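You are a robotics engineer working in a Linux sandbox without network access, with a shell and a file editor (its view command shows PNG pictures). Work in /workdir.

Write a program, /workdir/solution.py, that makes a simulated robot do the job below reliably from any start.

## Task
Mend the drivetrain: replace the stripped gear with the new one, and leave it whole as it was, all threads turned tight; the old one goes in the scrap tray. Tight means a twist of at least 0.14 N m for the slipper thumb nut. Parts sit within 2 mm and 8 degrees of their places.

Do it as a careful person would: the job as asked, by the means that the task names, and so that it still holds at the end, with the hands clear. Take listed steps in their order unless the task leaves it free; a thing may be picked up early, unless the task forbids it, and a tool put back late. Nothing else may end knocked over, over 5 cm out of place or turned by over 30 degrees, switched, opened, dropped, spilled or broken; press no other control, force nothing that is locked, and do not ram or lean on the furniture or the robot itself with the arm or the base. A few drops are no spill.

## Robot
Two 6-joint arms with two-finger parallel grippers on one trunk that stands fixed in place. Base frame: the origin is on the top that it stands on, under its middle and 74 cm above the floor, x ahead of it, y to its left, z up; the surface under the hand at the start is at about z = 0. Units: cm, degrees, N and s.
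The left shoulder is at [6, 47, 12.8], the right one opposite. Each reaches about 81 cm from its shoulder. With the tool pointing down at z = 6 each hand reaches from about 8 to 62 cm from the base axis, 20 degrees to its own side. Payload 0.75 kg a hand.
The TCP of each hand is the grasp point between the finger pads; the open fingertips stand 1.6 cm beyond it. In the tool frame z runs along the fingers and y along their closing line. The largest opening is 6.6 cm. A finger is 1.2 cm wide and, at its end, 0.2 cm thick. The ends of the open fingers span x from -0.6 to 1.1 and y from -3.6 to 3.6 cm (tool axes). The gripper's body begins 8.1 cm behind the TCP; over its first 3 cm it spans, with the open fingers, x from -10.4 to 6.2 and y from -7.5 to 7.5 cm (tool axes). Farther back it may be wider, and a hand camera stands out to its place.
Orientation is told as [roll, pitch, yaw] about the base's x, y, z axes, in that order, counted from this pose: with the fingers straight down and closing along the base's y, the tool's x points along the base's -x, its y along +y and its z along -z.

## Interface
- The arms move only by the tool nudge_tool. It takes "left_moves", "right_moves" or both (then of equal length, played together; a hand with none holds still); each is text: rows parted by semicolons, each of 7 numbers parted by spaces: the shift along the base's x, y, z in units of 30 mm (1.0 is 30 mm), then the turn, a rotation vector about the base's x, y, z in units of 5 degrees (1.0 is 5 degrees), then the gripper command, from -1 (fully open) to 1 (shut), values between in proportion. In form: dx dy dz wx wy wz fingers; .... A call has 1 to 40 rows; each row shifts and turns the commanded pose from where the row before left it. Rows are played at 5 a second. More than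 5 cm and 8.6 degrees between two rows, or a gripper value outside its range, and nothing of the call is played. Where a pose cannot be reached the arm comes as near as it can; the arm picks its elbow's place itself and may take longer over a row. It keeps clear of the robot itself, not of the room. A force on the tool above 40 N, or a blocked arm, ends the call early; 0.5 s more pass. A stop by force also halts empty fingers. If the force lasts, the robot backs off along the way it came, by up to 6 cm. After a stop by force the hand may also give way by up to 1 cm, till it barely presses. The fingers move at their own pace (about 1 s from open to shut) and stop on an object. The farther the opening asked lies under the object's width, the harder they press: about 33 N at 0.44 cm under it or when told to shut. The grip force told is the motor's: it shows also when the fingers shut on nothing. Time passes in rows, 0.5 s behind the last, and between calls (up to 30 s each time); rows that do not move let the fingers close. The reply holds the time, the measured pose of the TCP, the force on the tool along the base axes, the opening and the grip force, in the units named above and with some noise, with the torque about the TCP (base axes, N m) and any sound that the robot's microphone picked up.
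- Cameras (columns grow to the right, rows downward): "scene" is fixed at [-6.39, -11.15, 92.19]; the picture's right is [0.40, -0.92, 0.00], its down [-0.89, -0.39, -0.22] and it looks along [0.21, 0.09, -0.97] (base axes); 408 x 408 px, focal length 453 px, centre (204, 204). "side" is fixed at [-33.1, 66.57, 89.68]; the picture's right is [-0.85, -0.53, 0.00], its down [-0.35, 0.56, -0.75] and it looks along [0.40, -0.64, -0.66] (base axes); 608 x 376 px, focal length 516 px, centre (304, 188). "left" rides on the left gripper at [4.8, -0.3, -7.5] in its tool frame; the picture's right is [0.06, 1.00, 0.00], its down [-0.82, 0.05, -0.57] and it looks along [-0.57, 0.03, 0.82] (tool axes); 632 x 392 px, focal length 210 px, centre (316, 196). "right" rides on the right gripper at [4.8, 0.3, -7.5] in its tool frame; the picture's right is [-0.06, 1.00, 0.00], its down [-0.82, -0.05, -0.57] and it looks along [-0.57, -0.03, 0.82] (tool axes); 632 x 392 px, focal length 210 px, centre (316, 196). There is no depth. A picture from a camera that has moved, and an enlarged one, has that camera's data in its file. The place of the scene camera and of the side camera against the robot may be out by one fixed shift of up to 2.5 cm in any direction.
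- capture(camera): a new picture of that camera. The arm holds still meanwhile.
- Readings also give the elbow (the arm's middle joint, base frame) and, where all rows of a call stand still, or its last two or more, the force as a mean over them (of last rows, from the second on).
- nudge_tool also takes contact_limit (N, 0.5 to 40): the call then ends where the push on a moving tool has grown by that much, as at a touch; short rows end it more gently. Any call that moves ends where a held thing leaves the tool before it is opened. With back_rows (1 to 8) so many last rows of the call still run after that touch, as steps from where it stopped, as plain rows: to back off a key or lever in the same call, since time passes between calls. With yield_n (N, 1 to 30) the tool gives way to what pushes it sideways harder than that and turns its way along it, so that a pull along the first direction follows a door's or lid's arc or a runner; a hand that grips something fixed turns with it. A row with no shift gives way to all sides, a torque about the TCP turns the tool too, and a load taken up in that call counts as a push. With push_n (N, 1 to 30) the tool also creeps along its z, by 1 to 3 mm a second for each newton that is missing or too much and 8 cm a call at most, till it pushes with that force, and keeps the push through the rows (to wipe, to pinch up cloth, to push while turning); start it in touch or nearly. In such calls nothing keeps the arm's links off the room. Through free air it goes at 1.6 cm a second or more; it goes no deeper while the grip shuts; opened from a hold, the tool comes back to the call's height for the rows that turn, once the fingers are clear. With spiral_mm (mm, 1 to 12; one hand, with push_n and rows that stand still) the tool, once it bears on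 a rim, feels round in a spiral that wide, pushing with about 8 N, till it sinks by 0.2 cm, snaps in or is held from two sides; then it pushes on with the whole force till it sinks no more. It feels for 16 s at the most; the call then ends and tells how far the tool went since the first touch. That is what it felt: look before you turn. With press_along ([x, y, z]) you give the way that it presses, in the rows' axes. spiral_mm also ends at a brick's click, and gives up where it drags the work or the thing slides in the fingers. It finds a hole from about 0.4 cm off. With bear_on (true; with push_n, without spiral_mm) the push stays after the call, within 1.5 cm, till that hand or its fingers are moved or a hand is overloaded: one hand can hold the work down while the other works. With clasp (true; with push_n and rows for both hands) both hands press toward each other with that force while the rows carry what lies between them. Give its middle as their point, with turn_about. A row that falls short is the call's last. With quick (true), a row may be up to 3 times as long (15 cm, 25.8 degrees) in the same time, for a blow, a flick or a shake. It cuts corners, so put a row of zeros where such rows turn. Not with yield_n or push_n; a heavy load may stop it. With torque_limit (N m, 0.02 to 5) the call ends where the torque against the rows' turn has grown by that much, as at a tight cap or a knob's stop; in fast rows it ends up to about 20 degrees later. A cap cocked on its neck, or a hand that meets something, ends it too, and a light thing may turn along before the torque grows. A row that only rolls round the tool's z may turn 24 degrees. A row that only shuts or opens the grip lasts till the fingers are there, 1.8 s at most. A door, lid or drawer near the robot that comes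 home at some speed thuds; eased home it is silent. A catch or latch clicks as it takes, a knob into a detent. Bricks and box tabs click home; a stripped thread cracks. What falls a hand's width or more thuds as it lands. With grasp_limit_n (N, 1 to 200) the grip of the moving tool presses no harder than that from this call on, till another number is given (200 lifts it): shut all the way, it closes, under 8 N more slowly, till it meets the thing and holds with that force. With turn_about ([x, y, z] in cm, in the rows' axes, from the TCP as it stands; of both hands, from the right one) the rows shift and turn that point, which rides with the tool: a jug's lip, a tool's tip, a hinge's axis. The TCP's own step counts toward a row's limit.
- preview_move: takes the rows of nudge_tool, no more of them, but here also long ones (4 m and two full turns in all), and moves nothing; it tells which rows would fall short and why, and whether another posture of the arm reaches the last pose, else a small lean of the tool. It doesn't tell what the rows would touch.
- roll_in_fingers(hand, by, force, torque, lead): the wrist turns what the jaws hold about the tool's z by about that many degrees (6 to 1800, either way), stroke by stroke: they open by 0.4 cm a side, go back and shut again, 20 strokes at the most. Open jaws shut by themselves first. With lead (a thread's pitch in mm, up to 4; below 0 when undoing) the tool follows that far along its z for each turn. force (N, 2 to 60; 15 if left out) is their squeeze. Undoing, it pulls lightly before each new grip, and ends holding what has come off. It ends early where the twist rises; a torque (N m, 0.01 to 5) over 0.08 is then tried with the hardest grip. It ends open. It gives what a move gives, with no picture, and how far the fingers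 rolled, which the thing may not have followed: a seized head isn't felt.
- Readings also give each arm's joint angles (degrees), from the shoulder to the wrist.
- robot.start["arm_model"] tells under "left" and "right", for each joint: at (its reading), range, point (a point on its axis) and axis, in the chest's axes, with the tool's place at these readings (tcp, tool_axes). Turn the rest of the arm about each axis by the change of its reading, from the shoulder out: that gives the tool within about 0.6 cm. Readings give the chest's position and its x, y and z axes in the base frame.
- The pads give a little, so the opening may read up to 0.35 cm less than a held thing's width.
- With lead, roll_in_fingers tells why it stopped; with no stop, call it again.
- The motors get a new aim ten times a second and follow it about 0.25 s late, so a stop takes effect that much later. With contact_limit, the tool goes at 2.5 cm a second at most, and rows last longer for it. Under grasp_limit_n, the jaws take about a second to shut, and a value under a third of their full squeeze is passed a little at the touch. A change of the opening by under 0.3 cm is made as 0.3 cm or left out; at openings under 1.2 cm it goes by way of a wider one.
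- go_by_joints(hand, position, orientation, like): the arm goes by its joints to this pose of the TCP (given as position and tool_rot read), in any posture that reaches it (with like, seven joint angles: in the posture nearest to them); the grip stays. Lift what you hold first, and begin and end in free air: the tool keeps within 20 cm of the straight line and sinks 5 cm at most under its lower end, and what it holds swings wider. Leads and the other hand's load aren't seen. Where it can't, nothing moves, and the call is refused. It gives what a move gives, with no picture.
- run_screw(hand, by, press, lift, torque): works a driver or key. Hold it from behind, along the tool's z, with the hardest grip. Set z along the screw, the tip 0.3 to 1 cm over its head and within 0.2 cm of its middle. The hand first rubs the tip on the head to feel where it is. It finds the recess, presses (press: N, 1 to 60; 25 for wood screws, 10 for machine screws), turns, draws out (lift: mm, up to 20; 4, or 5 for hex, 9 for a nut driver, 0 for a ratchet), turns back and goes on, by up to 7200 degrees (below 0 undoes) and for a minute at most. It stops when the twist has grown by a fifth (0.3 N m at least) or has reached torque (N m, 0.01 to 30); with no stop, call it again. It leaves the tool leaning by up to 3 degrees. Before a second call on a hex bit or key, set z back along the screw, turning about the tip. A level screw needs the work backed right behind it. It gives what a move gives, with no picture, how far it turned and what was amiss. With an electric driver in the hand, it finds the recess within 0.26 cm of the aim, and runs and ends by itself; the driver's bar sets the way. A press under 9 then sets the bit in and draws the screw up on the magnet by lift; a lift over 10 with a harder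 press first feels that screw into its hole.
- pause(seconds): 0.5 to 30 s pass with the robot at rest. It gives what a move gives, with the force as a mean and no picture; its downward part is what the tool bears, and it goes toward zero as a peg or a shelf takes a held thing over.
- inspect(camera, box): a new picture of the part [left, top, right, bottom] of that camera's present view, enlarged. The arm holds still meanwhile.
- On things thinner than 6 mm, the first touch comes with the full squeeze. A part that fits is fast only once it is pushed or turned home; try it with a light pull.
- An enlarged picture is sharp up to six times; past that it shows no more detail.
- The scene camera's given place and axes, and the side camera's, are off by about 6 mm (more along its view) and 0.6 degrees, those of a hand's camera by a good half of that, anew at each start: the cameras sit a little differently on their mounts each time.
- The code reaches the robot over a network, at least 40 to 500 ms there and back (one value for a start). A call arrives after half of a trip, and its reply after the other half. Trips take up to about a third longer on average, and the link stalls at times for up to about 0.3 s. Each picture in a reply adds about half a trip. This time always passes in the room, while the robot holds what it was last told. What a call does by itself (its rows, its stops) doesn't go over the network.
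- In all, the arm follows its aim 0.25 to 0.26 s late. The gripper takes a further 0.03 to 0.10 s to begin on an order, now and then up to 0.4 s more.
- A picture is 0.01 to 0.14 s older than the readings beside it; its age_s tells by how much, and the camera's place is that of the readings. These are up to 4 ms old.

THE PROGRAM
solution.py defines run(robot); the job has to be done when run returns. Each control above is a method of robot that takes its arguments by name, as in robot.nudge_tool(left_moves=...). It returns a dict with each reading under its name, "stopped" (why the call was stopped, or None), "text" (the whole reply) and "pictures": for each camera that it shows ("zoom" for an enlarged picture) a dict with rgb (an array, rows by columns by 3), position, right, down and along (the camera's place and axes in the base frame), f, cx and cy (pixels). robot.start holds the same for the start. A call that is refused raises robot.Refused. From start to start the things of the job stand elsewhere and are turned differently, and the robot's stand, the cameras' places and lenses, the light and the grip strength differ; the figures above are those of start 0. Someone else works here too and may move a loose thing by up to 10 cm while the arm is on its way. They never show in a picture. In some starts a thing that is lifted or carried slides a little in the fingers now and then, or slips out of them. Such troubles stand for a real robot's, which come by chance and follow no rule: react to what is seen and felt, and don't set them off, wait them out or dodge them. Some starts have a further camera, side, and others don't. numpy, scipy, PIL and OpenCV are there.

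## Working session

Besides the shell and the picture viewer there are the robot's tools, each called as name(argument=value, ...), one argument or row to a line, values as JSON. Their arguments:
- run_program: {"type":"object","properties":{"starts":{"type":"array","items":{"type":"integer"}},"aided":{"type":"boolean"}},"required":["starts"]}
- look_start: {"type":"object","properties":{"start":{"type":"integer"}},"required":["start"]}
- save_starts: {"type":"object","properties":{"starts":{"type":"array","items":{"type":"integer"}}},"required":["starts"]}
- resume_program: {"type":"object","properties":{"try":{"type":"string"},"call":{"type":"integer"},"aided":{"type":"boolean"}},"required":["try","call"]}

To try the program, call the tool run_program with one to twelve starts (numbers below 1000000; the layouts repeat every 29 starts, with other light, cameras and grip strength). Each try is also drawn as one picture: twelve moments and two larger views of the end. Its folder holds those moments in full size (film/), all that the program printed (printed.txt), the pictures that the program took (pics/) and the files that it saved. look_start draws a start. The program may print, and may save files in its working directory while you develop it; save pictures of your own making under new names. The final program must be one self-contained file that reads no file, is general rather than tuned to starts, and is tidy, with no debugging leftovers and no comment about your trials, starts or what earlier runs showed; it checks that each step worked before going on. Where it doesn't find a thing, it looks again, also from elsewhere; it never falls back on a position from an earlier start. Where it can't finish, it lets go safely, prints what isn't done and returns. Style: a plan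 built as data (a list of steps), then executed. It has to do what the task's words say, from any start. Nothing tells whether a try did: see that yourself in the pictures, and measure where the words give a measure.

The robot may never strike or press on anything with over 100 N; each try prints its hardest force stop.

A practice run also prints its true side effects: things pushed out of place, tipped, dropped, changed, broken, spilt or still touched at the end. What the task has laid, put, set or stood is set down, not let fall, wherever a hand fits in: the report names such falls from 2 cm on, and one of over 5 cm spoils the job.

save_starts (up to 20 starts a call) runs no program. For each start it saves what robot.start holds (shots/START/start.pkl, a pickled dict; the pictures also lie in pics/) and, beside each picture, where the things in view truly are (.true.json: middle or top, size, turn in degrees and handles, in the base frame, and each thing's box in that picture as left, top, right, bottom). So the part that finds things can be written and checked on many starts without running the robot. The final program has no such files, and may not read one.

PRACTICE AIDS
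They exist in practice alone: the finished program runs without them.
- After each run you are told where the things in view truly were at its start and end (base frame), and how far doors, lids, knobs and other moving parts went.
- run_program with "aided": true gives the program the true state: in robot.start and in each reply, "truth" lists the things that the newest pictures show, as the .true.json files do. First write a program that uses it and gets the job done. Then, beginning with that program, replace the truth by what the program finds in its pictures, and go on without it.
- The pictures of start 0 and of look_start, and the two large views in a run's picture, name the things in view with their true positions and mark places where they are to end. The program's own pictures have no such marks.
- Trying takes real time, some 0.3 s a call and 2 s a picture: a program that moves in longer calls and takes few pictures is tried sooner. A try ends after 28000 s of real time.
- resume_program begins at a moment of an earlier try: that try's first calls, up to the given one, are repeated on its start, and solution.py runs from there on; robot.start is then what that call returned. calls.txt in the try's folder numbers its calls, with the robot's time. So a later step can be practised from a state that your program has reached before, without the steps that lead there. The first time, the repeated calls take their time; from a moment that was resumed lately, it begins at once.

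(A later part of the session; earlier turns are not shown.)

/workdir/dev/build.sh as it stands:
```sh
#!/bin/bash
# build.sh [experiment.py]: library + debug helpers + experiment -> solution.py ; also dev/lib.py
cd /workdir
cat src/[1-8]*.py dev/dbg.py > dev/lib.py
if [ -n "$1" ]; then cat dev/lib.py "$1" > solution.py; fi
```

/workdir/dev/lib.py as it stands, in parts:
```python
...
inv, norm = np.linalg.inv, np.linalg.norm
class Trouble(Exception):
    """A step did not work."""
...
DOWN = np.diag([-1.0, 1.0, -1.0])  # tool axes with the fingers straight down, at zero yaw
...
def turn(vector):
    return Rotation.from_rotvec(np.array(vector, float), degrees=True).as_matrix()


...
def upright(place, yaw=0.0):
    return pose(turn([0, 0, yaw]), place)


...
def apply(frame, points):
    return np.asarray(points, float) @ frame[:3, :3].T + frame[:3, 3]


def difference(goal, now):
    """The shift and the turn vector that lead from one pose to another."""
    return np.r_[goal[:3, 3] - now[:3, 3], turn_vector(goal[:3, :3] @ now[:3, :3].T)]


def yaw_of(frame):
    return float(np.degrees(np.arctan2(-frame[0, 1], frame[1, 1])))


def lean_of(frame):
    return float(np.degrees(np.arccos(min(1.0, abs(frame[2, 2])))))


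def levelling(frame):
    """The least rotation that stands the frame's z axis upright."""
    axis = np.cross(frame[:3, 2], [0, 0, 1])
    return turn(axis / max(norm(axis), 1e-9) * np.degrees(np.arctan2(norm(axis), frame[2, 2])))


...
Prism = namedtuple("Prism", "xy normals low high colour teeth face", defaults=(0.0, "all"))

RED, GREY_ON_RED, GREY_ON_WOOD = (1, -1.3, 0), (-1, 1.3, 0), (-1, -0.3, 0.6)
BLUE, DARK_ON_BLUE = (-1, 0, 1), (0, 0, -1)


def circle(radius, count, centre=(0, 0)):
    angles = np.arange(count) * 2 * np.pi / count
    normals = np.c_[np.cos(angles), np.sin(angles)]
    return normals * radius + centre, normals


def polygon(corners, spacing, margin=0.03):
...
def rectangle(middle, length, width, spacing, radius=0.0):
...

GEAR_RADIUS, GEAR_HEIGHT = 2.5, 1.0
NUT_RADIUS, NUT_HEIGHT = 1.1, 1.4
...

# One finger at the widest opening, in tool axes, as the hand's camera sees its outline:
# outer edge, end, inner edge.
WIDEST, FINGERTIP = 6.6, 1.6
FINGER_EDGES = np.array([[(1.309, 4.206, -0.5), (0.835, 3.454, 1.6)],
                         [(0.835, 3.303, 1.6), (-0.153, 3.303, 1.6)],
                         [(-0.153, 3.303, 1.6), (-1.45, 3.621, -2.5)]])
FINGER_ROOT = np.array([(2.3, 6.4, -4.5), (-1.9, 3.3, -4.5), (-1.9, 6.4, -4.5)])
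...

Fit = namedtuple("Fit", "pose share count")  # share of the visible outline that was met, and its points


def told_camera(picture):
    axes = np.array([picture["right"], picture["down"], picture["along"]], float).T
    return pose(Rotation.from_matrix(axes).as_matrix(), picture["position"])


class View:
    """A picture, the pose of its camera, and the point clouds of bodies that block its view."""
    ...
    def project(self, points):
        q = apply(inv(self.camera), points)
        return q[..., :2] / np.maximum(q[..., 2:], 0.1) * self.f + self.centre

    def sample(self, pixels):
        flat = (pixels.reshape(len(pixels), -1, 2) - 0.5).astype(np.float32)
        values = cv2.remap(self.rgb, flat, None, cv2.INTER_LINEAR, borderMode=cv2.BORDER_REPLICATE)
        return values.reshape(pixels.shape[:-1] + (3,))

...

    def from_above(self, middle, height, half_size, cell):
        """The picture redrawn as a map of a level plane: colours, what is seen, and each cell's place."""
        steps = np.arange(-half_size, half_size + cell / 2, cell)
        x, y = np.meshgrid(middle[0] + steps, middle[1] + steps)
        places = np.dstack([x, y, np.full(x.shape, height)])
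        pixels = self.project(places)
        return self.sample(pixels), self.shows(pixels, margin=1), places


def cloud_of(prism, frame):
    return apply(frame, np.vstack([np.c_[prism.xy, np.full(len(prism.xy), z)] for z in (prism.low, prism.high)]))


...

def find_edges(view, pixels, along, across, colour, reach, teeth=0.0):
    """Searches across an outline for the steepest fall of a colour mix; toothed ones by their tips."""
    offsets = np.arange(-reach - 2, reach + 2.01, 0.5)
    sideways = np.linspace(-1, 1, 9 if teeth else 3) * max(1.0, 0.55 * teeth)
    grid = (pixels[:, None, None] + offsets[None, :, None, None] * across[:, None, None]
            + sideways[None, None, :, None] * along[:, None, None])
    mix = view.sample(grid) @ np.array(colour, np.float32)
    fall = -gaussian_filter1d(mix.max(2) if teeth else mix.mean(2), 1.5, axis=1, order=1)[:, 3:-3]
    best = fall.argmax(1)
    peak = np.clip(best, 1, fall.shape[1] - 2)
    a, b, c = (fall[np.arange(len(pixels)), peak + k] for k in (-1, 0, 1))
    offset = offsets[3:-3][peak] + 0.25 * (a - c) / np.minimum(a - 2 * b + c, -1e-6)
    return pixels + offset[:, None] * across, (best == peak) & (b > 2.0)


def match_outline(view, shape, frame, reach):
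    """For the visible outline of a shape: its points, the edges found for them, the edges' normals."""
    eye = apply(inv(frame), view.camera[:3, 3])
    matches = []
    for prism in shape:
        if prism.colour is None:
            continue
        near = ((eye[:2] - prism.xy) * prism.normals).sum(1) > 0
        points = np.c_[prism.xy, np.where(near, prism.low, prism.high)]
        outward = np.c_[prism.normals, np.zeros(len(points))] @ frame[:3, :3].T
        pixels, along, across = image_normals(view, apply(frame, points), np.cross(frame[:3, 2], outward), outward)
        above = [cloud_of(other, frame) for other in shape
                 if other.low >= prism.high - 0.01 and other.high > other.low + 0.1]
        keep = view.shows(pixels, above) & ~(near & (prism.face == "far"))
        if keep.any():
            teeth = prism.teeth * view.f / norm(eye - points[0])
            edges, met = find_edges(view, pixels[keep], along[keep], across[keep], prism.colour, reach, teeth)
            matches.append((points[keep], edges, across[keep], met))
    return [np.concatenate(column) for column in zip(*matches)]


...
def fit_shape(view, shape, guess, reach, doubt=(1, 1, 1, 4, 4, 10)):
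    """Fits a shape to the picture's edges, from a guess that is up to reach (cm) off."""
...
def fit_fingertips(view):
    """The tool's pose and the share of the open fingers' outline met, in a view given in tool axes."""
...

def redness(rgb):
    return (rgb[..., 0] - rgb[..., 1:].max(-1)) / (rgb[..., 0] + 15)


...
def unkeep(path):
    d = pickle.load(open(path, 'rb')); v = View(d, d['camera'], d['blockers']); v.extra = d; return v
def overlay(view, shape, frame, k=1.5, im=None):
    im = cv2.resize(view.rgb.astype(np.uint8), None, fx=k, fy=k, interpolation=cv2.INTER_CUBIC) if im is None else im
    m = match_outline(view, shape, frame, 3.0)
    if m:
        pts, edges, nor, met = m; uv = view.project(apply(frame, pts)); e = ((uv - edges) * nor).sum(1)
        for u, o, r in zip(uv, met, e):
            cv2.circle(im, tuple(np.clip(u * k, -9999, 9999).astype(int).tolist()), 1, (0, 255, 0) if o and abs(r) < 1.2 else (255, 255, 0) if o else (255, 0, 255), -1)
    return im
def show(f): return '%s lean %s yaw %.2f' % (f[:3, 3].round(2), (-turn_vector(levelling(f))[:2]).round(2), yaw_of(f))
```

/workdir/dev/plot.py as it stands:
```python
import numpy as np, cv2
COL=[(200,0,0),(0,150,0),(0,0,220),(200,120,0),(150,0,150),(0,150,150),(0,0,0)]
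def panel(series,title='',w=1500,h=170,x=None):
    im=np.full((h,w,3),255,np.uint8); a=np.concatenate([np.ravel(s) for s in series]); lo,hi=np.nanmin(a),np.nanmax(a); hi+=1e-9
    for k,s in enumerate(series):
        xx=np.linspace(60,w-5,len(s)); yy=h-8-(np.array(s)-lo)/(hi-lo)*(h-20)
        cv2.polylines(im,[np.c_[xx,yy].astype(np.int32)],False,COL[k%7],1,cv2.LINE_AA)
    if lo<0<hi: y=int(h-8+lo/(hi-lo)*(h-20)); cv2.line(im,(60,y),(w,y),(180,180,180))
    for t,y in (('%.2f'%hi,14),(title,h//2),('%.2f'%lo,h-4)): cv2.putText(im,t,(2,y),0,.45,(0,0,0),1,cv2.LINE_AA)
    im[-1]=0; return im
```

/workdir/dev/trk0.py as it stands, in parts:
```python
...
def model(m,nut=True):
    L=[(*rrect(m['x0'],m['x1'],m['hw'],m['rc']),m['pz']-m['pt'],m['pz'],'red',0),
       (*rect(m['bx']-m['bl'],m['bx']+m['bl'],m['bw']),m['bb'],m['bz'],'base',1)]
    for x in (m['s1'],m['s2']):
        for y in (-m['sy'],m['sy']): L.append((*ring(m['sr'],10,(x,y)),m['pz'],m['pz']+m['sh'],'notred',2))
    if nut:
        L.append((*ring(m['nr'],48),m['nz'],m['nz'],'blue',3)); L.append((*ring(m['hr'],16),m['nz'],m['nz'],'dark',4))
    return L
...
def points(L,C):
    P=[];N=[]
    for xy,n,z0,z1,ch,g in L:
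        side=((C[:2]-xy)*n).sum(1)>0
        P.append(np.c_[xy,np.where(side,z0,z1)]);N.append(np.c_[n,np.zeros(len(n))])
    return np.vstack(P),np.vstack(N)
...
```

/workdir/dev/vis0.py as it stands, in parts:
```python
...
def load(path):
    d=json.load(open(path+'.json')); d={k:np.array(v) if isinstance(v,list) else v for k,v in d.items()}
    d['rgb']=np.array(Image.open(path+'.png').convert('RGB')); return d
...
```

View /workdir/dev/m.png

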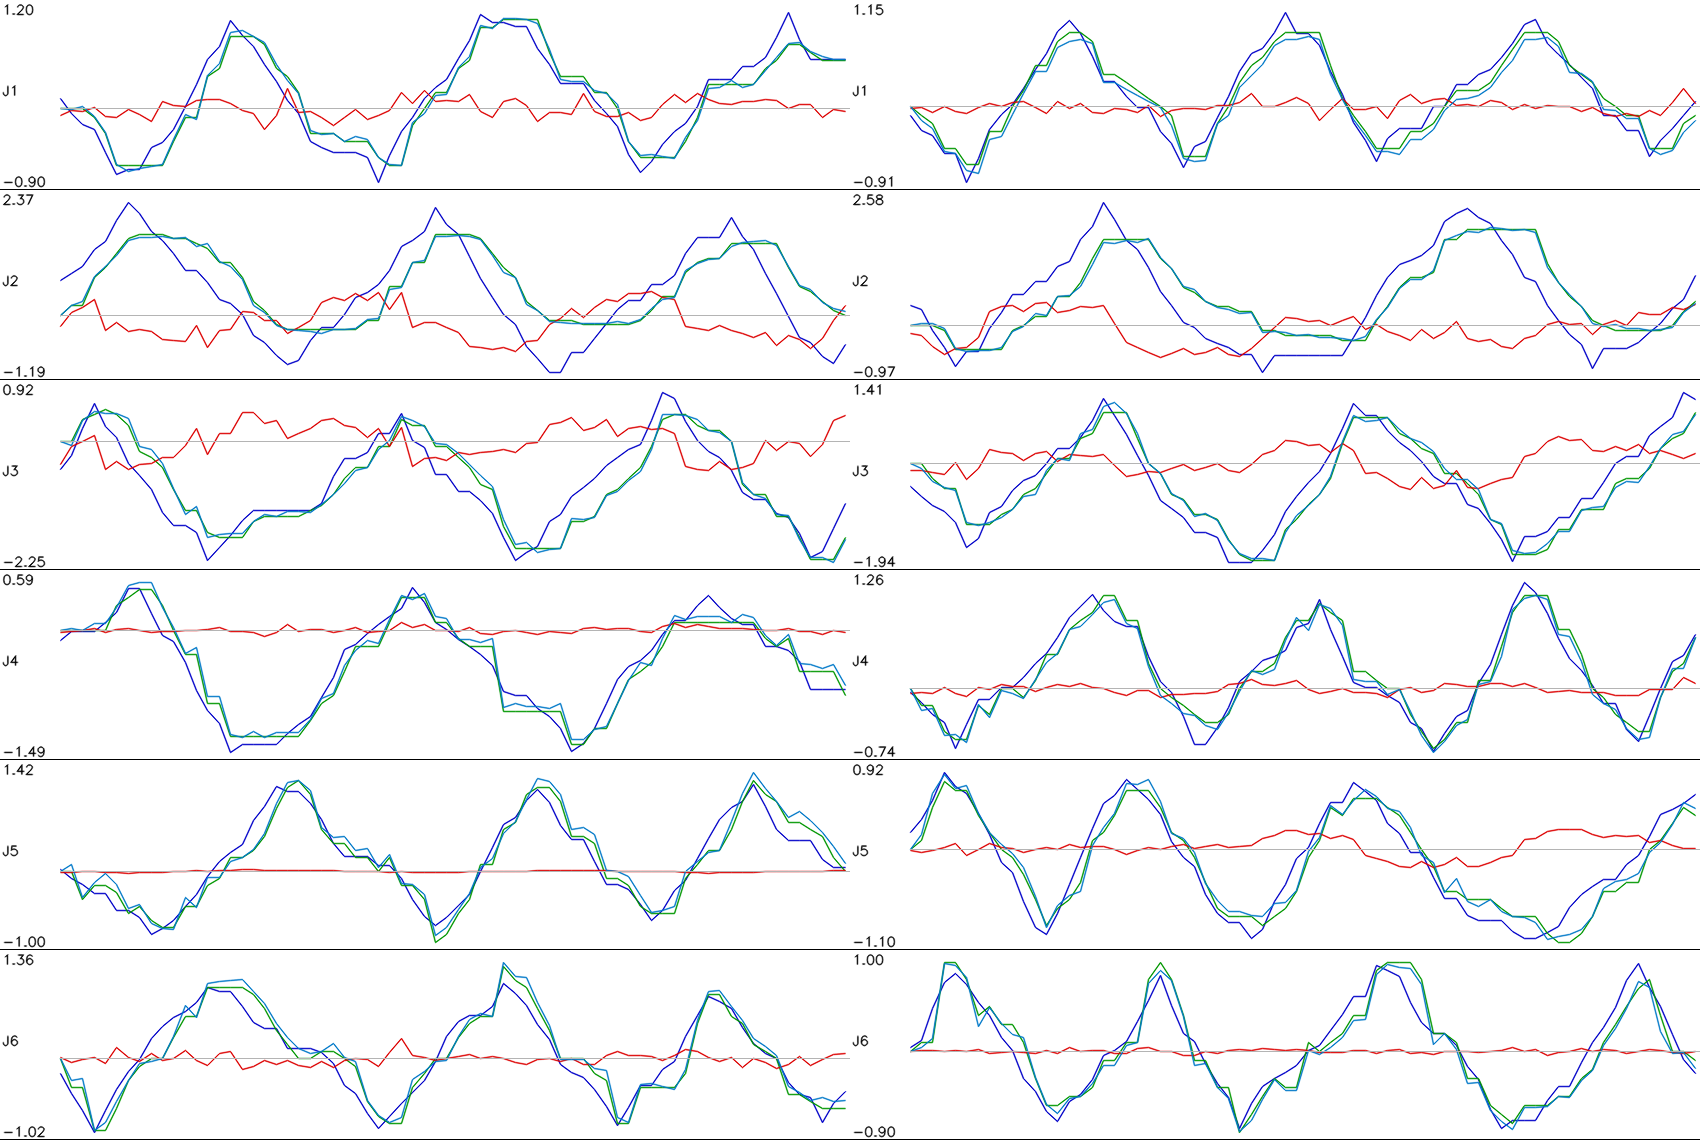

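```bash
cd /workdir; cat > dev/c3.py <<'E'
import sys; sys.path.insert(0,'/workdir/dev')
from lib import *
import pickle
ims=[np.full((500,560,3),255,np.uint8) for j in range(6)]
from plot import COL
for n,(st,side) in enumerate(((0,'right'),(0,'left'),(2,'right'),(2,'left'),(3,'right'),(3,'left'))):
    L=pickle.load(open('/workdir/runs/017_start%d/log.pkl'%st,'rb'))[side]
    q=np.array([l['q'] for l in L])
    jr=np.array([l['joints'] for l in L]); jr-=jr[0]
    act=np.cumsum([np.zeros(6)]+[np.linalg.solve(b['J'],difference(b['told'],a['told'])) for a,b in zip(L,L[1:])],0)
    act=(act+jr)/2
    for j in range(6):
        c=q[:,j]-(q[:,j]-act[:,j]).mean(); x=c[1:]-act[:-1,j]; y=np.diff(act[:,j]); k=200 if j in(1,2) else 380
        for a,b,dq in zip(x,y,np.diff(q[:,j])): cv2.circle(ims[j],(int(280+a*k),int(250-b*k)),2,COL[n],-1 if abs(dq)>1e-6 else 1)
for j,im in enumerate(ims):
    k=200 if j in(1,2) else 380
    for t in np.arange(-1.4,1.41,0.2): cv2.line(im,(int(280+t*k),0),(int(280+t*k),500),(200,200,200) if abs(t)>.01 else (0,0,0)); cv2.line(im,(0,int(250+t*k)),(560,int(250+t*k)),(200,200,200) if abs(t)>.01 else (0,0,0))
    cv2.putText(im,'J%d'%(j+1),(5,20),0,.7,(0,0,0))
cv2.imwrite('/workdir/dev/m.png',np.vstack([np.hstack(ims[:3]),np.hstack(ims[3:])]))
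E
python3 dev/c3.py
```

```text
(no output)
```

View /workdir/dev/m.png

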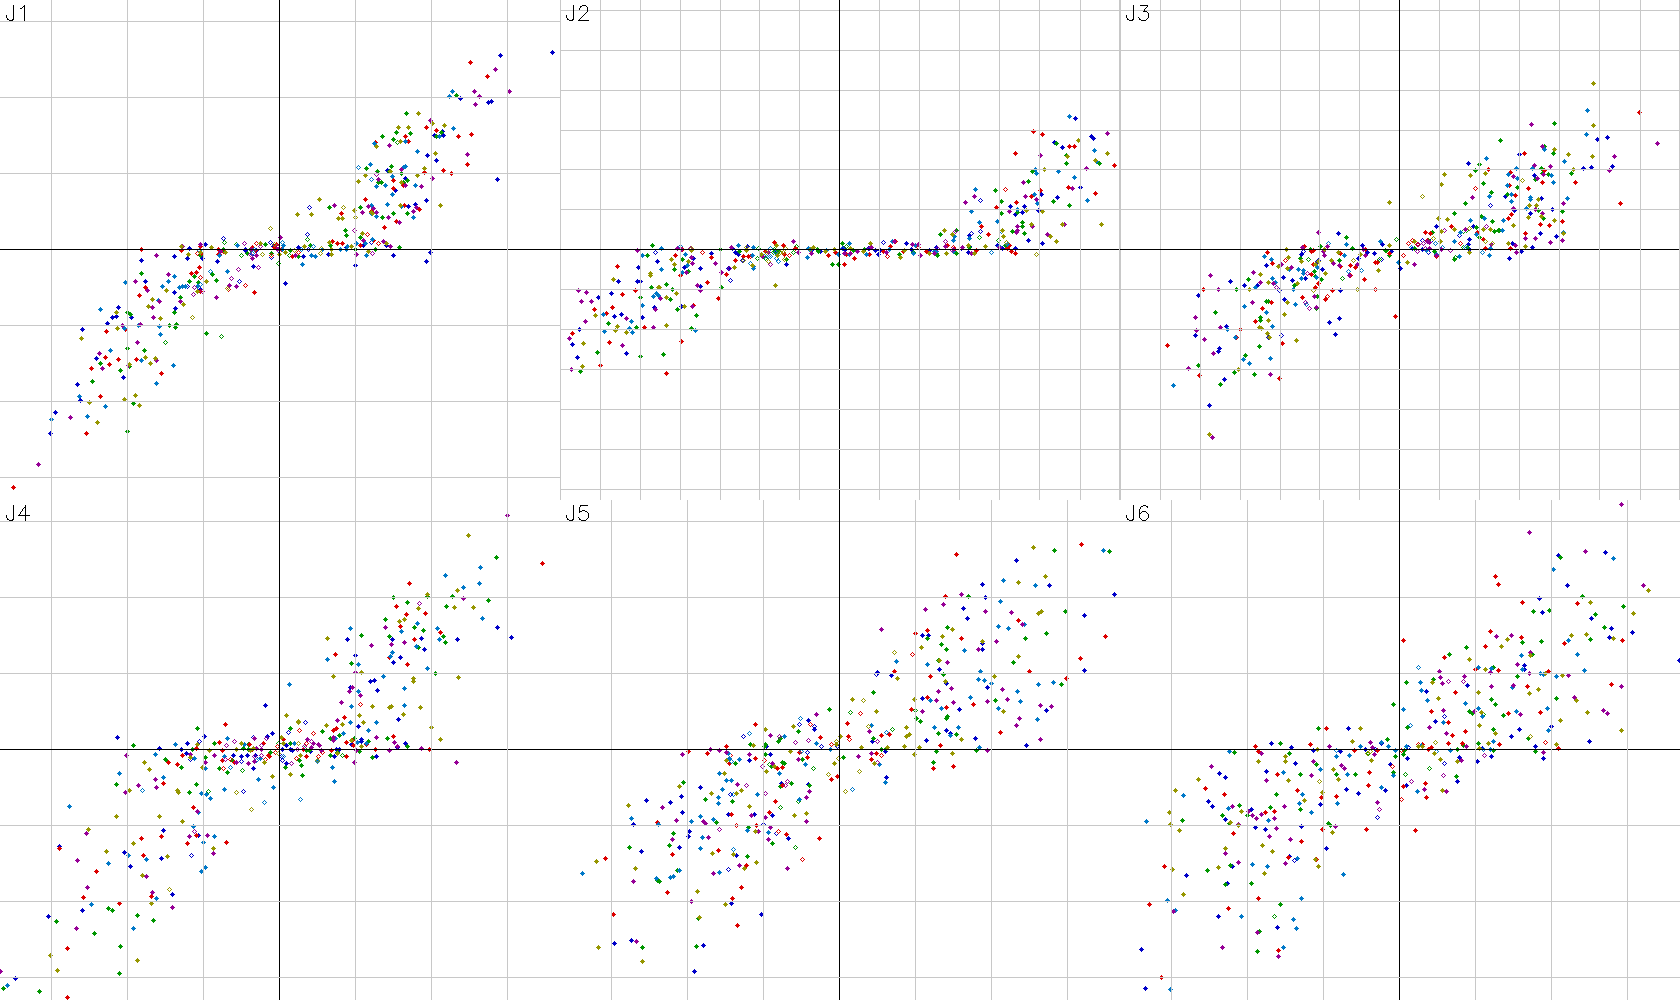

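```bash
cd /workdir; cat > dev/c3.py <<'E'
import sys; sys.path.insert(0,'/workdir/dev')
from lib import *
import pickle
from plot import panel
F=np.linspace(1.5,14,700); P=np.zeros((6,len(F))); P2=np.zeros((6,len(F))); RES=[]
for n,(st,side) in enumerate(((0,'right'),(0,'left'),(2,'right'),(2,'left'),(3,'right'),(3,'left'))):
    L=pickle.load(open('/workdir/runs/017_start%d/log.pkl'%st,'rb'))[side]
    q=np.array([l['q'] for l in L])
    jr=np.array([l['joints'] for l in L]); jr-=jr[0]
    act=np.cumsum([np.zeros(6)]+[np.linalg.solve(b['J'],difference(b['told'],a['told'])) for a,b in zip(L,L[1:])],0)
    act=(act+jr)/2; R=np.full(q.shape,np.nan)
    for j in range(6):
        y=np.r_[0,np.diff(act[:,j])]; mv=abs(y)>0.08; e=q[:,j]-act[:,j]
        for s in (1,-1):
            m=mv&(np.sign(y)==s); r=e[m]-e[m].mean(); R[m,j]=r
            P[j]+=abs((r[:,None]*np.exp(2j*np.pi*q[m,j][:,None]*F)).sum(0))**2/(r**2).sum()
            P2[j]+=abs((np.exp(2j*np.pi*act[m,j][:,None]*F)).sum(0))**2/m.sum()
    RES.append(R)
R=np.vstack(RES); print(np.nanstd(R,0))
import numpy.ma as ma
print(ma.corrcoef(ma.masked_invalid(R).T).round(2))
print([float(ma.corrcoef(ma.masked_invalid(np.c_[R[1:,j],R[:-1,j]]).T)[0,1].round(2)) for j in range(6)])
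print([(round(1/F[P[j].argmax()],3),round(1/F[P2[j].argmax()],3)) for j in range(6)])
cv2.imwrite('/workdir/dev/m.png',np.vstack([panel([P[j]/12,P2[j]/12],'J%d'%(j+1),h=120) for j in range(6)]))
E
python3 dev/c3.py
```

```text
[0.082 0.174 0.208 0.116 0.149 0.161]
[[1.0 -0.14 0.03 -0.57 -0.16 0.39]
 [-0.14 1.0 -0.68 0.07 0.52 -0.05]
 [0.03 -0.68 1.0 0.18 -0.46 0.03]
 [-0.57 0.07 0.18 1.0 -0.18 -0.5]
 [-0.16 0.52 -0.46 -0.18 1.0 -0.04]
 [0.39 -0.05 0.03 -0.5 -0.04 1.0]]
[0.15, 0.55, 0.46, 0.1, 0.33, 0.25]
[(np.float64(0.091), np.float64(0.1)), (np.float64(0.105), np.float64(0.104)), (np.float64(0.258), np.float64(0.118)), (np.float64(0.091), np.float64(0.1)), (np.float64(0.109), np.float64(0.1)), (np.float64(0.074), np.float64(0.1))]
```

View /workdir/dev/m.png

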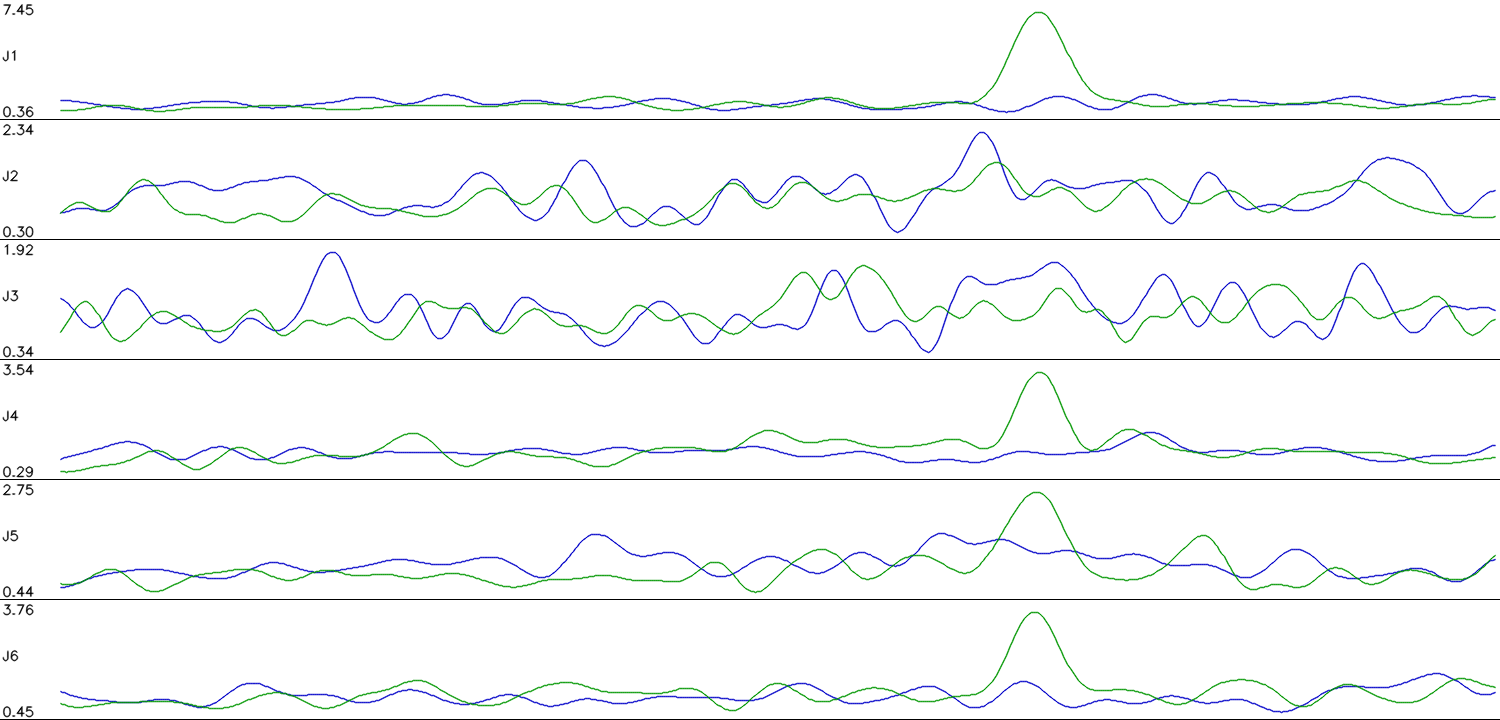

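```bash
cd /workdir; python3 - <<'E'
s=open('src/20_shapes.py').read()
s=s[:s.index("GEAR_RADIUS, GEAR_HEIGHT")]+'''GEAR_RADIUS, GEAR_HEIGHT = 2.6, 1.0
NUT_RADIUS, NUT_HEIGHT = 1.09, 1.4
BASE_TOP, PLATE_TOP, GEAR_SEAT, BOSS_TOP, NUT_SEAT, STUD_TOP = 1.5, 7.0, 7.5, 8.4, 8.5, 9.1
PINION_X = 3.25
PITCH, THREAD_TURNS = 0.08, 6.25
TRAY_FLOOR, TRAY_RIM = 0.4, 2.8

# The motor unit: origin on the bench under the shaft, x toward the pinion and a flat of the hub.
MOTOR_SHAPE = [
    Prism(*rectangle(0.505, 10.2, 5.19, 0.25, 1.16), 6.79, PLATE_TOP, RED),
    Prism(*rectangle(1.62, 14.97, 9.96, 0.4), 0.05, 1.49, GREY_ON_WOOD),
    Prism(*rectangle(0.5, 10.6, 5.4, 2.0), BASE_TOP, 6.79, None),
    Prism(*circle(0.9, 12, (PINION_X, 0)), 7.1, 8.6, None),
    Prism(*circle(GEAR_RADIUS, 24), GEAR_SEAT, NUT_SEAT, None),
    Prism(*circle(NUT_RADIUS, 12), NUT_SEAT, NUT_SEAT + NUT_HEIGHT, None),
] + [Prism(*circle(0.28, 10, (x, side * y)), PLATE_TOP, PLATE_TOP + 0.05, GREY_ON_RED)
     for x, y in ((-3.6, 1.5), (4.0, 1.4)) for side in (-1, 1)]

# Loose things: origin in the middle of the underside; a gear's x points to a flat of its bore.
NUT_SHAPE = [
    Prism(*circle(NUT_RADIUS, 64), 0.0, NUT_HEIGHT, OWN, 0.17, "far"),
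    Prism(*circle(0.27, 16), NUT_HEIGHT, NUT_HEIGHT, HOLE),
]
GEAR_SHAPE = [
    Prism(*circle(GEAR_RADIUS, 80), 0.0, GEAR_HEIGHT, OWN, 0.33, "far"),
    Prism(*polygon(circle(0.75, 12)[0][1::2], 0.13, 0.12), GEAR_HEIGHT, GEAR_HEIGHT, HOLE),
]
TRAY_SHAPE = [Prism(*rectangle(0.0, 13.0, 12.0, 0.4, 0.9), TRAY_RIM - 0.2, TRAY_RIM - 0.1, RED)]

'''+s[s.index("# One finger at the widest"):]
s=s.replace('''RED, GREY_ON_RED, GREY_ON_WOOD = (1, -1.3, 0), (-1, 1.3, 0), (-1, -0.3, 0.6)
BLUE, DARK_ON_BLUE = (-1, 0, 1), (0, 0, -1)
''','''RED, GREY_ON_RED, GREY_ON_WOOD = (1, -1.3, 0), (-1, 1.3, 0), (-1, -0.3, 0.6)
OWN, HOLE = -1.0, 1.0  # in place of a mix: the sign of the distance from the colour of the part's top
''')
open('src/20_shapes.py','w').write(s)

s=open('src/30_vision.py').read()
s=s.replace('''def find_edges(view, pixels, along, across, colour, reach, teeth=0.0):''','''def find_edges(view, pixels, along, across, colour, reach, teeth=0.0, own=None):''')
s=s.replace('''    mix = view.sample(grid) @ np.array(colour, np.float32)
''','''    rgb = view.sample(grid)
    mix = colour * norm(rgb - own, axis=-1) if colour in (OWN, HOLE) else rgb @ np.array(colour, np.float32)
''')
s=s.replace('''    matches = []
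    for prism in shape:
''','''    top = view.project(apply(frame, np.c_[0.65 * shape[0].xy, np.full(len(shape[0].xy), shape[0].high)]))
    own, matches = np.median(view.sample(top), 0), []
    for prism in shape:
''')
s=s.replace("prism.colour, reach, teeth)\n            matches","prism.colour, reach, teeth, own)\n            matches")
s=s[:s.index("def redness(rgb)")].rstrip()+"\n\n\n"
open('src/30_vision.py','w').write(s)
E
cat > src/35_things.py <<'E'
# ------------------------------------------------------------------------------- finding the things

def redness(rgb, bench):
    return ((rgb[..., 0] - rgb[..., 1:].max(-1)) / (rgb[..., 0] + 15) - 0.3) / 0.2


def blueness(rgb, bench):
    return ((rgb[..., 2] - np.maximum(rgb[..., 0], 0.9 * rgb[..., 1])) / (rgb[..., 2] + 15) - 0.22) / 0.15


def whiteness(rgb, bench):
    return np.minimum((rgb.min(-1) / (rgb.max(-1) + 1) - 0.7) / 0.1, (rgb.max(-1) / bench.max() - 0.55) / 0.15)


def darkness(rgb, bench):
    return np.minimum((rgb.min(-1) / (rgb.max(-1) + 1) - 0.4) / 0.1, (0.62 - rgb.max(-1) / bench.max()) / 0.12)


def plate_template(x, y):
    plate = (abs(x - 0.5) < 5.1) & (abs(y) < 2.6)
    band = (abs(x - 0.5) < 6.3) & (abs(y) < 3.8) & ~plate
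    radius = np.hypot(x, y)
    return 1.0 * (plate & (radius > 2.6) & (np.hypot(x - PINION_X, y) > 0.9)) - 0.7 * band - 1.0 * (radius < 1.2)


def tray_template(x, y):
    outside = np.maximum(abs(x) - 6.5, abs(y) - 6.0)
    return 1.0 * ((outside < 0) & (outside > -2.5)) - 1.0 * ((outside >= 0) & (outside < 1.5))


def disc_template(radius):
    return lambda x, y: 1.0 * (np.hypot(x, y) < radius) - 1.0 * (abs(np.hypot(x, y) - 1.25 * radius) < 0.2 * radius)


# A thing is sought by matching its template to the evidence of its colour on level maps, for each
# height that it may stand at.  "yaws" are tried in matching, "twins" are the turns that look alike.
Thing = namedtuple("Thing", "name shape evidence template size heights yaws twins")

MOTOR = Thing("motor unit", MOTOR_SHAPE, redness, plate_template, 8.0, [0], range(0, 180, 5), [0, 180])
TRAY = Thing("scrap tray", TRAY_SHAPE, redness, tray_template, 11.0, [0], range(0, 180, 10), [0, 90])
NUT = Thing("nut", NUT_SHAPE, blueness, disc_template(NUT_RADIUS), 1.8, [0.5, 8], [0], [0])
NEW_GEAR = Thing("new gear", GEAR_SHAPE, whiteness, disc_template(GEAR_RADIUS), 4.0, [1, 8], [0], [0, 20, 40])
OLD_GEAR = NEW_GEAR._replace(name="stripped gear", evidence=darkness)


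def best_matches(evidence, places, thing):
    """The best places and yaws of a thing's template on a map."""
    steps = np.arange(-thing.size, thing.size + MAP_CELL / 2, MAP_CELL)
    x, y = np.meshgrid(steps, steps)
    scores = []
    for yaw in np.radians(thing.yaws):
        kernel = thing.template(x * np.cos(yaw) + y * np.sin(yaw), y * np.cos(yaw) - x * np.sin(yaw))
        scores.append(cv2.filter2D(evidence, -1, kernel / kernel[kernel > 0].sum(), borderType=cv2.BORDER_CONSTANT))
    score, which = np.max(scores, 0), np.argmax(scores, 0)
    for _ in range(3):
        at = np.unravel_index(score.argmax(), score.shape)
        if score[at] > 0.25:
            yield places[at][:2], thing.yaws[which[at]]
        score[norm(places - places[at], axis=-1) < 0.5 * thing.size] = -1


def refine(view, thing, guess, reach):
    """The thing's pose near a guess, or None if the picture does not bear it out."""
    doubt = (1, 1, 1, 4, 4, 10) if thing in (MOTOR, TRAY) else (1, 1, 1, 1, 1, 20)
    fit = fit_shape(view, thing.shape, fit_shape(view, thing.shape, guess, reach, doubt).pose, reach / 3, doubt)
    return fit if fit.share > 0.65 and fit.count > (60 if thing is MOTOR else 25) and lean_of(fit.pose) < 15 else None


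def detect(view, thing, middle, half_size):
    """The best fit of a thing anywhere in a square of the bench, or None."""
    fits = []
    for height in thing.heights:
        rgb, seen, places = view.from_above(middle, height + thing.shape[0].high, half_size)
        evidence = np.clip(thing.evidence(rgb, np.median(view.rgb[::8, ::8], (0, 1))), 0, 1) * seen
        for place, yaw in best_matches(evidence, places, thing):
            for twin in thing.twins:
                guess = upright([*place, height], yaw + twin)
                if thing is MOTOR:
                    guess = guess @ pose(place=(-0.5 * bool(twin), 0, 0))
                    guess = fit_shape(view, MOTOR_SHAPE[:1] + MOTOR_SHAPE[3:6], guess, 1.2, (2, 2, 2, 1, 1, 10)).pose
                fit = refine(view, thing, guess, min(1.0, 0.25 * thing.size))
                if fit and abs(fit.pose[2, 3] - height) < 3.5:
                    fits.append(fit)
    return max(fits, key=lambda fit: fit.share, default=None)


def bare_spot(view, middle, allowed):
    """The place on the bare bench with the most room around it, and that room."""
    rgb, seen, places = view.from_above(middle, 0.0, 20.0)
    shade = cv2.blur(rgb, (3, 3)) + 1
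    bench = np.median(shade[seen], 0)
    hue = norm(shade / shade.sum(-1, keepdims=True) - bench / bench.sum(), axis=-1)
    bare = seen & (hue < 0.06) & (shade.sum(-1) > 0.5 * bench.sum())
    room = cv2.distanceTransform(np.pad(bare, 1).astype(np.uint8), cv2.DIST_L2, 5)[1:-1, 1:-1] * MAP_CELL * allowed(places)
    at = np.unravel_index((np.minimum(room, 6.0) - 0.05 * norm(places[..., :2] - middle, axis=-1)).argmax(), room.shape)
    return places[at], room[at]


E
python3 - <<'E'
s=open('/workdir/src/30_vision.py').read()
s=s.replace("def from_above(self, middle, height, half_size, cell):","def from_above(self, middle, height, half_size):").replace("np.arange(-half_size, half_size + cell / 2, cell)","np.arange(-half_size, half_size + MAP_CELL / 2, MAP_CELL)")
s=s.replace('''# share of the visible outline that was met, and its points
''','''# share of the visible outline that was met, and its points
MAP_CELL = 0.25
''')
open('/workdir/src/30_vision.py','w').write(s)
E
cat > src/40_hand.py <<'E'
# -------------------------------------------------------------------------------------------- hands

JOINTS = [0, 1, 3, 4, 5, 6]  # the moving ones among the seven that are told
DEAD_BAND = np.array([0.15, 0.7, 0.4, 0.12, 0.08, 0.1])  # how far friction lets each trail its command
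LEAST_STEP = np.array([0.2, 0.1, 0.3, 0.03, 0.03, 0.4])  # smaller errors are left to other joints
OPEN, SHUT = -1.0, 1.0
ROW_UNITS = np.array([3.0, 3.0, 3.0, 5.0, 5.0, 5.0])

Load = namedtuple("Load", "thing seat")  # what a hand holds, and its pose in tool axes


class Hand:
    """One arm with its gripper and camera.  Its poses are the readings, with their tilt put right."""

    def __init__(self, robot, side):
        self.robot, self.side, self.sign = robot, side, 1 if side == "left" else -1
        self.model = robot.start["arm_model"][side]
        self.grip, self.load = OPEN, None
        self.axis = np.array([0.0, 0.0, 1.0])  # the commanded pose's roll axis, pointing up
        self.trail = np.zeros(6)  # how far each joint stands behind its command
        self.slant = np.eye(3)  # the readings' tilt error, in axes that swing with the first joint
        self.read(robot.start)
        self.pictures = [robot.start["pictures"][side]]
        self.mount = inv(self.told) @ told_camera(self.pictures[0])

    def read(self, reply):
        self.reply = reply
        turned = Rotation.from_euler("xyz", reply[self.side + "_tool_rot"], degrees=True).as_matrix()
        self.told = pose(turned @ DOWN, reply[self.side + "_position"])
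        self.joints = np.array(reply[self.side + "_joint angles"], float)[JOINTS]
        self.gap = float(reply[self.side + "_finger_gap"])
        self.swing = turn([0, 0, -self.sign * self.joints[0]])
        return reply

    @property
    def tilt(self):
        return self.swing @ self.slant @ self.swing.T

    @property
    def pose(self):
        return pose(self.tilt @ self.told[:3, :3], self.told[:3, 3])

    @property
    def place(self):
        return self.told[:3, 3].copy()

    @property
    def yaw(self):
        return yaw_of(self.pose)

    def jacobian(self, joints):
        """The tool's shift and turn (cm and degrees) for one degree of each joint."""
        frame, axes = pose(place=self.reply["chest position"]), []
        for index, angle in zip(JOINTS, joints):
            axis, point = np.array(self.model["axis"][index]), np.array(self.model["point"][index])
            axes.append((frame[:3, :3] @ axis, apply(frame, point)))
            rotation = turn(axis * (angle - self.model["at"][index]))
            frame = frame @ pose(rotation, point - rotation @ point)
        tcp = apply(frame, self.model["tcp"])
        return np.array([np.r_[np.radians(np.cross(axis, tcp - point)), axis] for axis, point in axes]).T

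    def send(self, rows, **options):
        """Plays rows of a shift and a turn; gives the reason if they were cut short."""
        text = "; ".join(" ".join(f"{value:.5f}" for value in (*(row / ROW_UNITS), self.grip)) for row in rows)
        reply = self.read(self.robot.nudge_tool(**{self.side + "_moves": text}, **options))
        return reply["stopped"] or ("out of reach" if "out of reach" in reply["text"] else None)

    def play(self, motion, pace=2.0):
        """Plays a shift and turn in equal rows of at most pace cm."""
        count = int(np.clip(np.ceil(max(norm(motion[:3]) / pace, norm(motion[3:]) / 7.5)), 1, 40))
        before = self.told
        stopped = self.send([motion / count] * count)
        if stopped:
            weighted = motion * [1, 1, 1, 0.1, 0.1, 0.1]
            motion = motion * np.clip(difference(self.told, before) @ weighted / max(motion @ weighted, 1e-9), 0, 1)
        self.axis = turn(motion[3:]) @ self.axis
        return stopped

    def roll(self, angle, step=20.0, **options):
        """Turns the last joint alone, counter-clockwise as seen from above."""
        count = int(np.clip(np.ceil(abs(angle) / step), 1, 40))
        return self.send([np.r_[0, 0, 0, self.axis * angle / count]] * count, **options)

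    def advance(self, motion, pace=2.0):
        """Moves by a shift and turn, taking up the dead band of each joint that has to reverse."""
        before = joints = self.joints
        for _ in range(8 if norm(motion[:3]) > 2 else 0):
            joints = joints + np.linalg.lstsq(self.jacobian(joints), motion / 8, rcond=1e-3)[0]
        jacobian = self.jacobian(joints)
        wanted = np.linalg.lstsq(jacobian, motion, rcond=1e-3)[0]
        extra = np.where(abs(wanted) > 0.02, np.sign(wanted) * DEAD_BAND - self.trail, 0)
        stopped = self.play(motion + jacobian @ extra, pace)
        went = self.joints - before
        self.trail = np.clip(self.trail + wanted + extra - went, -DEAD_BAND, DEAD_BAND)
        self.trail = np.where((abs(went) > 0.25) & (went * wanted > 0), np.sign(wanted) * DEAD_BAND, self.trail)
        if stopped:
            self.trail[:] = 0
        return stopped

    def error_to(self, goal):
        """The shift and turn to a pose; a wide turn is a plain roll that never passes the trunk's side."""
        error = difference(pose(self.tilt.T @ goal[:3, :3], goal[:3, 3]), self.told)
        swing = yaw_of(goal) - self.yaw
        return np.r_[error[:3], self.axis * swing] if abs(swing) > 30 else error

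    def trim(self, error):
        """The part of a small error that is worth moving for, with the wrist making the finest steps."""
        jacobian = self.jacobian(self.joints)
        weights = np.array([1, 1, 0.4, 0.03, 0.03, 0.03])
        moving = np.ones(6, bool)
        for group in ([0, 2], [1, 5], [3, 4]):
            step = np.linalg.lstsq(jacobian * moving * weights[:, None], error * weights, rcond=1e-4)[0]
            moving[group] = abs(step[group]) > LEAST_STEP[group]
        return jacobian @ (step * moving)

    def go(self, goal, within=1.0, pace=2.5, tries=6):
        """Goes straight to a pose through free air, and corrects until it is that close."""
        stops = 0
        for attempt in range(tries + 1):
            error = self.error_to(goal)
            if norm(error[:2]) < within and abs(error[2]) < max(within, 0.15) and norm(error[3:]) < 1 + 3 * within:
                return True
            if attempt < tries:
                large = norm(error[:3]) > 0.8 or norm(error[3:]) > 2
                stopped = self.advance(error if large else self.trim(error), pace)
                stops += bool(stopped)
                if stops > 1:
                    raise Trouble(f"the {self.side} hand is held up: {stopped}")
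        return False

    def set_gap(self, gap, **options):
        self.grip = float(np.clip(1 - 2 * gap / WIDEST, OPEN, SHUT))
        self.send([np.zeros(6)] * 2, **options)

    def blockers(self):
        finger = np.vstack([FINGER_EDGES.reshape(-1, 3), FINGER_ROOT]) - [0, (WIDEST - self.gap) / 2, 0]
        return [apply(self.pose, finger * [1, side, 1]) for side in (1, -1)]

    def look(self, at=None, past_load=True):
        """A new view: the whole picture, or one enlarged so that it just shows the given points."""
        camera, blockers = self.pose @ self.mount, self.blockers()
        if self.load and past_load:
            blockers.append(cloud_of(self.load.thing.shape[0], self.pose @ self.load.seat))
        if at is not None:
            whole = View(self.pictures[0], camera)
            pixels, size = whole.project(at), np.array(whole.rgb.shape[1::-1])
            low, high = np.clip(pixels.min(0) - 10, 0, size), np.clip(pixels.max(0) + 10, 0, size)
            extent = size * np.clip(((high - low) / size).max(), 0.25, 1.0)
            low = np.clip((low + high - extent) / 2, 0, size - extent)
            if extent[0] < 0.9 * size[0]:
                reply = self.robot.inspect(camera=self.side, box=[int(v) for v in (*low, *(low + extent))])
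                return View(reply["pictures"]["zoom"], camera, blockers)
        return View(self.robot.capture(camera=self.side)["pictures"][self.side], camera, blockers)

    def seat_camera(self):
        """Finds the camera's place on the hand from the open fingers, dark in all pictures so far."""
        self.pictures.append(self.robot.capture(camera=self.side)["pictures"][self.side])
        brightest = np.max([picture["rgb"] for picture in self.pictures], 0)
        fit = fit_fingertips(View(dict(self.pictures[0], rgb=brightest), self.mount))
        if fit.share > 0.8:
            self.mount = inv(fit.pose) @ self.mount
        return fit.share > 0.8

    def level_by(self, frame):
        """Puts the tilt right by a thing seen that truly stands upright; gives its corrected pose."""
        rotation = levelling(frame)
        self.slant = self.swing.T @ rotation @ self.swing @ self.slant
        return pose(place=self.place) @ pose(rotation) @ pose(place=-self.place) @ frame


E
python3 - <<'E'
import pickle
st=pickle.load(open('/workdir/shots/0/start.pkl','rb'))
for s in('left','right'): m=st['arm_model'][s]; print(s,m['axis'],m['range'])
E
dev/build.sh; cat > dev/c4.py <<'E'
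import sys; sys.path.insert(0,'/workdir/dev')
from lib import *
import time
d='/workdir/runs/014_start0/'; ims=[]
for n,t,mid in (('v008_nutfar',NUT,(25,-25)),('v015_tray',TRAY,(15,-22)),('v017_tray',TRAY,(15,-22)),('v017_tray',OLD_GEAR,(15,-22)),('v026_survey',NEW_GEAR,(15,15)),('v027_newwide',NEW_GEAR,(15,15)),('v032_new',NEW_GEAR,(15,15)),('v006_nut',NUT,(25,-25)),('v009_m',MOTOR,(17,0)),('v009_m',OLD_GEAR,(17,0)),('v011_old',OLD_GEAR,(17,0)),('v003_nuthand',NUT,(25,-25))):
    v=unkeep(d+n+'.pkl'); t0=time.time(); f=detect(v,t,mid,18)
    print(n,t.name,f and (show(f.pose),round(f.share,2),f.count),'%.1fs'%(time.time()-t0))
    ims.append(overlay(v,t.shape,f.pose,0.8) if f else cv2.resize(v.rgb.astype(np.uint8),None,fx=.8,fy=.8))
cv2.imwrite('/workdir/dev/m.png',np.vstack([np.hstack([cv2.resize(i,(506,314)) for i in ims[k:k+3]]) for k in (0,3,6,9)])[...,::-1])
E
python3 dev/c4.py
```

```text
left [[0.0, 0.0, -1.0], [0.7864, 0.6178, 0.0], [0.0, 0.0, 0.0], [0.7864, 0.6178, 0.0], [-0.6147, 0.7824, -0.1002], [0.7864, 0.6177, -0.0007], [0.0099, -0.0114, 0.9999]] [[-175.0, 175.0], [-104.0, 70.0], [0.0, 0.0], [2.0, 178.0], [-175.0, 175.0], [-105.0, 126.0], [-175.0, 175.0]]
right [[0.0, 0.0, 1.0], [-0.6511, 0.759, 0.0], [0.0, 0.0, 0.0], [-0.6511, 0.759, 0.0], [0.7583, 0.6505, 0.0414], [-0.6512, 0.7589, 0.0025], [-0.0134, -0.0082, -0.9999]] [[-175.0, 175.0], [-104.0, 70.0], [0.0, 0.0], [2.0, 178.0], [-175.0, 175.0], [-105.0, 126.0], [-175.0, 175.0]]
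v008_nutfar nut ('[ 27.3  -29.68   0.24] lean [-0.03  0.03] yaw 0.57', 1.0, 53) 0.1s
v015_tray scrap tray ('[ 15.56 -23.47   0.13] lean [ 0.4  -0.39] yaw 112.61', 0.83, 91) 0.1s
v017_tray scrap tray ('[ 15.58 -23.48   0.15] lean [ 0.32 -0.31] yaw 112.66', 1.0, 120) 0.2s
v017_tray stripped gear None 0.3s
v026_survey new gear ('[18.74 18.38  1.34] lean [ 0.3  -0.45] yaw 17.51', 1.0, 83) 0.6s
v027_newwide new gear ('[18.07 18.65  1.49] lean [0.16 0.06] yaw 20.27', 1.0, 91) 0.6s
v032_new new gear ('[18.06 18.46  1.48] lean [0.2  0.14] yaw 22.82', 1.0, 89) 0.1s
v006_nut nut ('[ 27.2  -29.88   0.16] lean [ 0.23 -1.12] yaw -2.68', 1.0, 52) 0.0s
v009_m motor unit ('[18.29 -0.54  0.11] lean [ 0.14 -0.09] yaw -67.17', 1.0, 196) 0.5s
v009_m stripped gear None 0.4s
v011_old stripped gear None 0.0s
v003_nuthand nut None 0.1s
```

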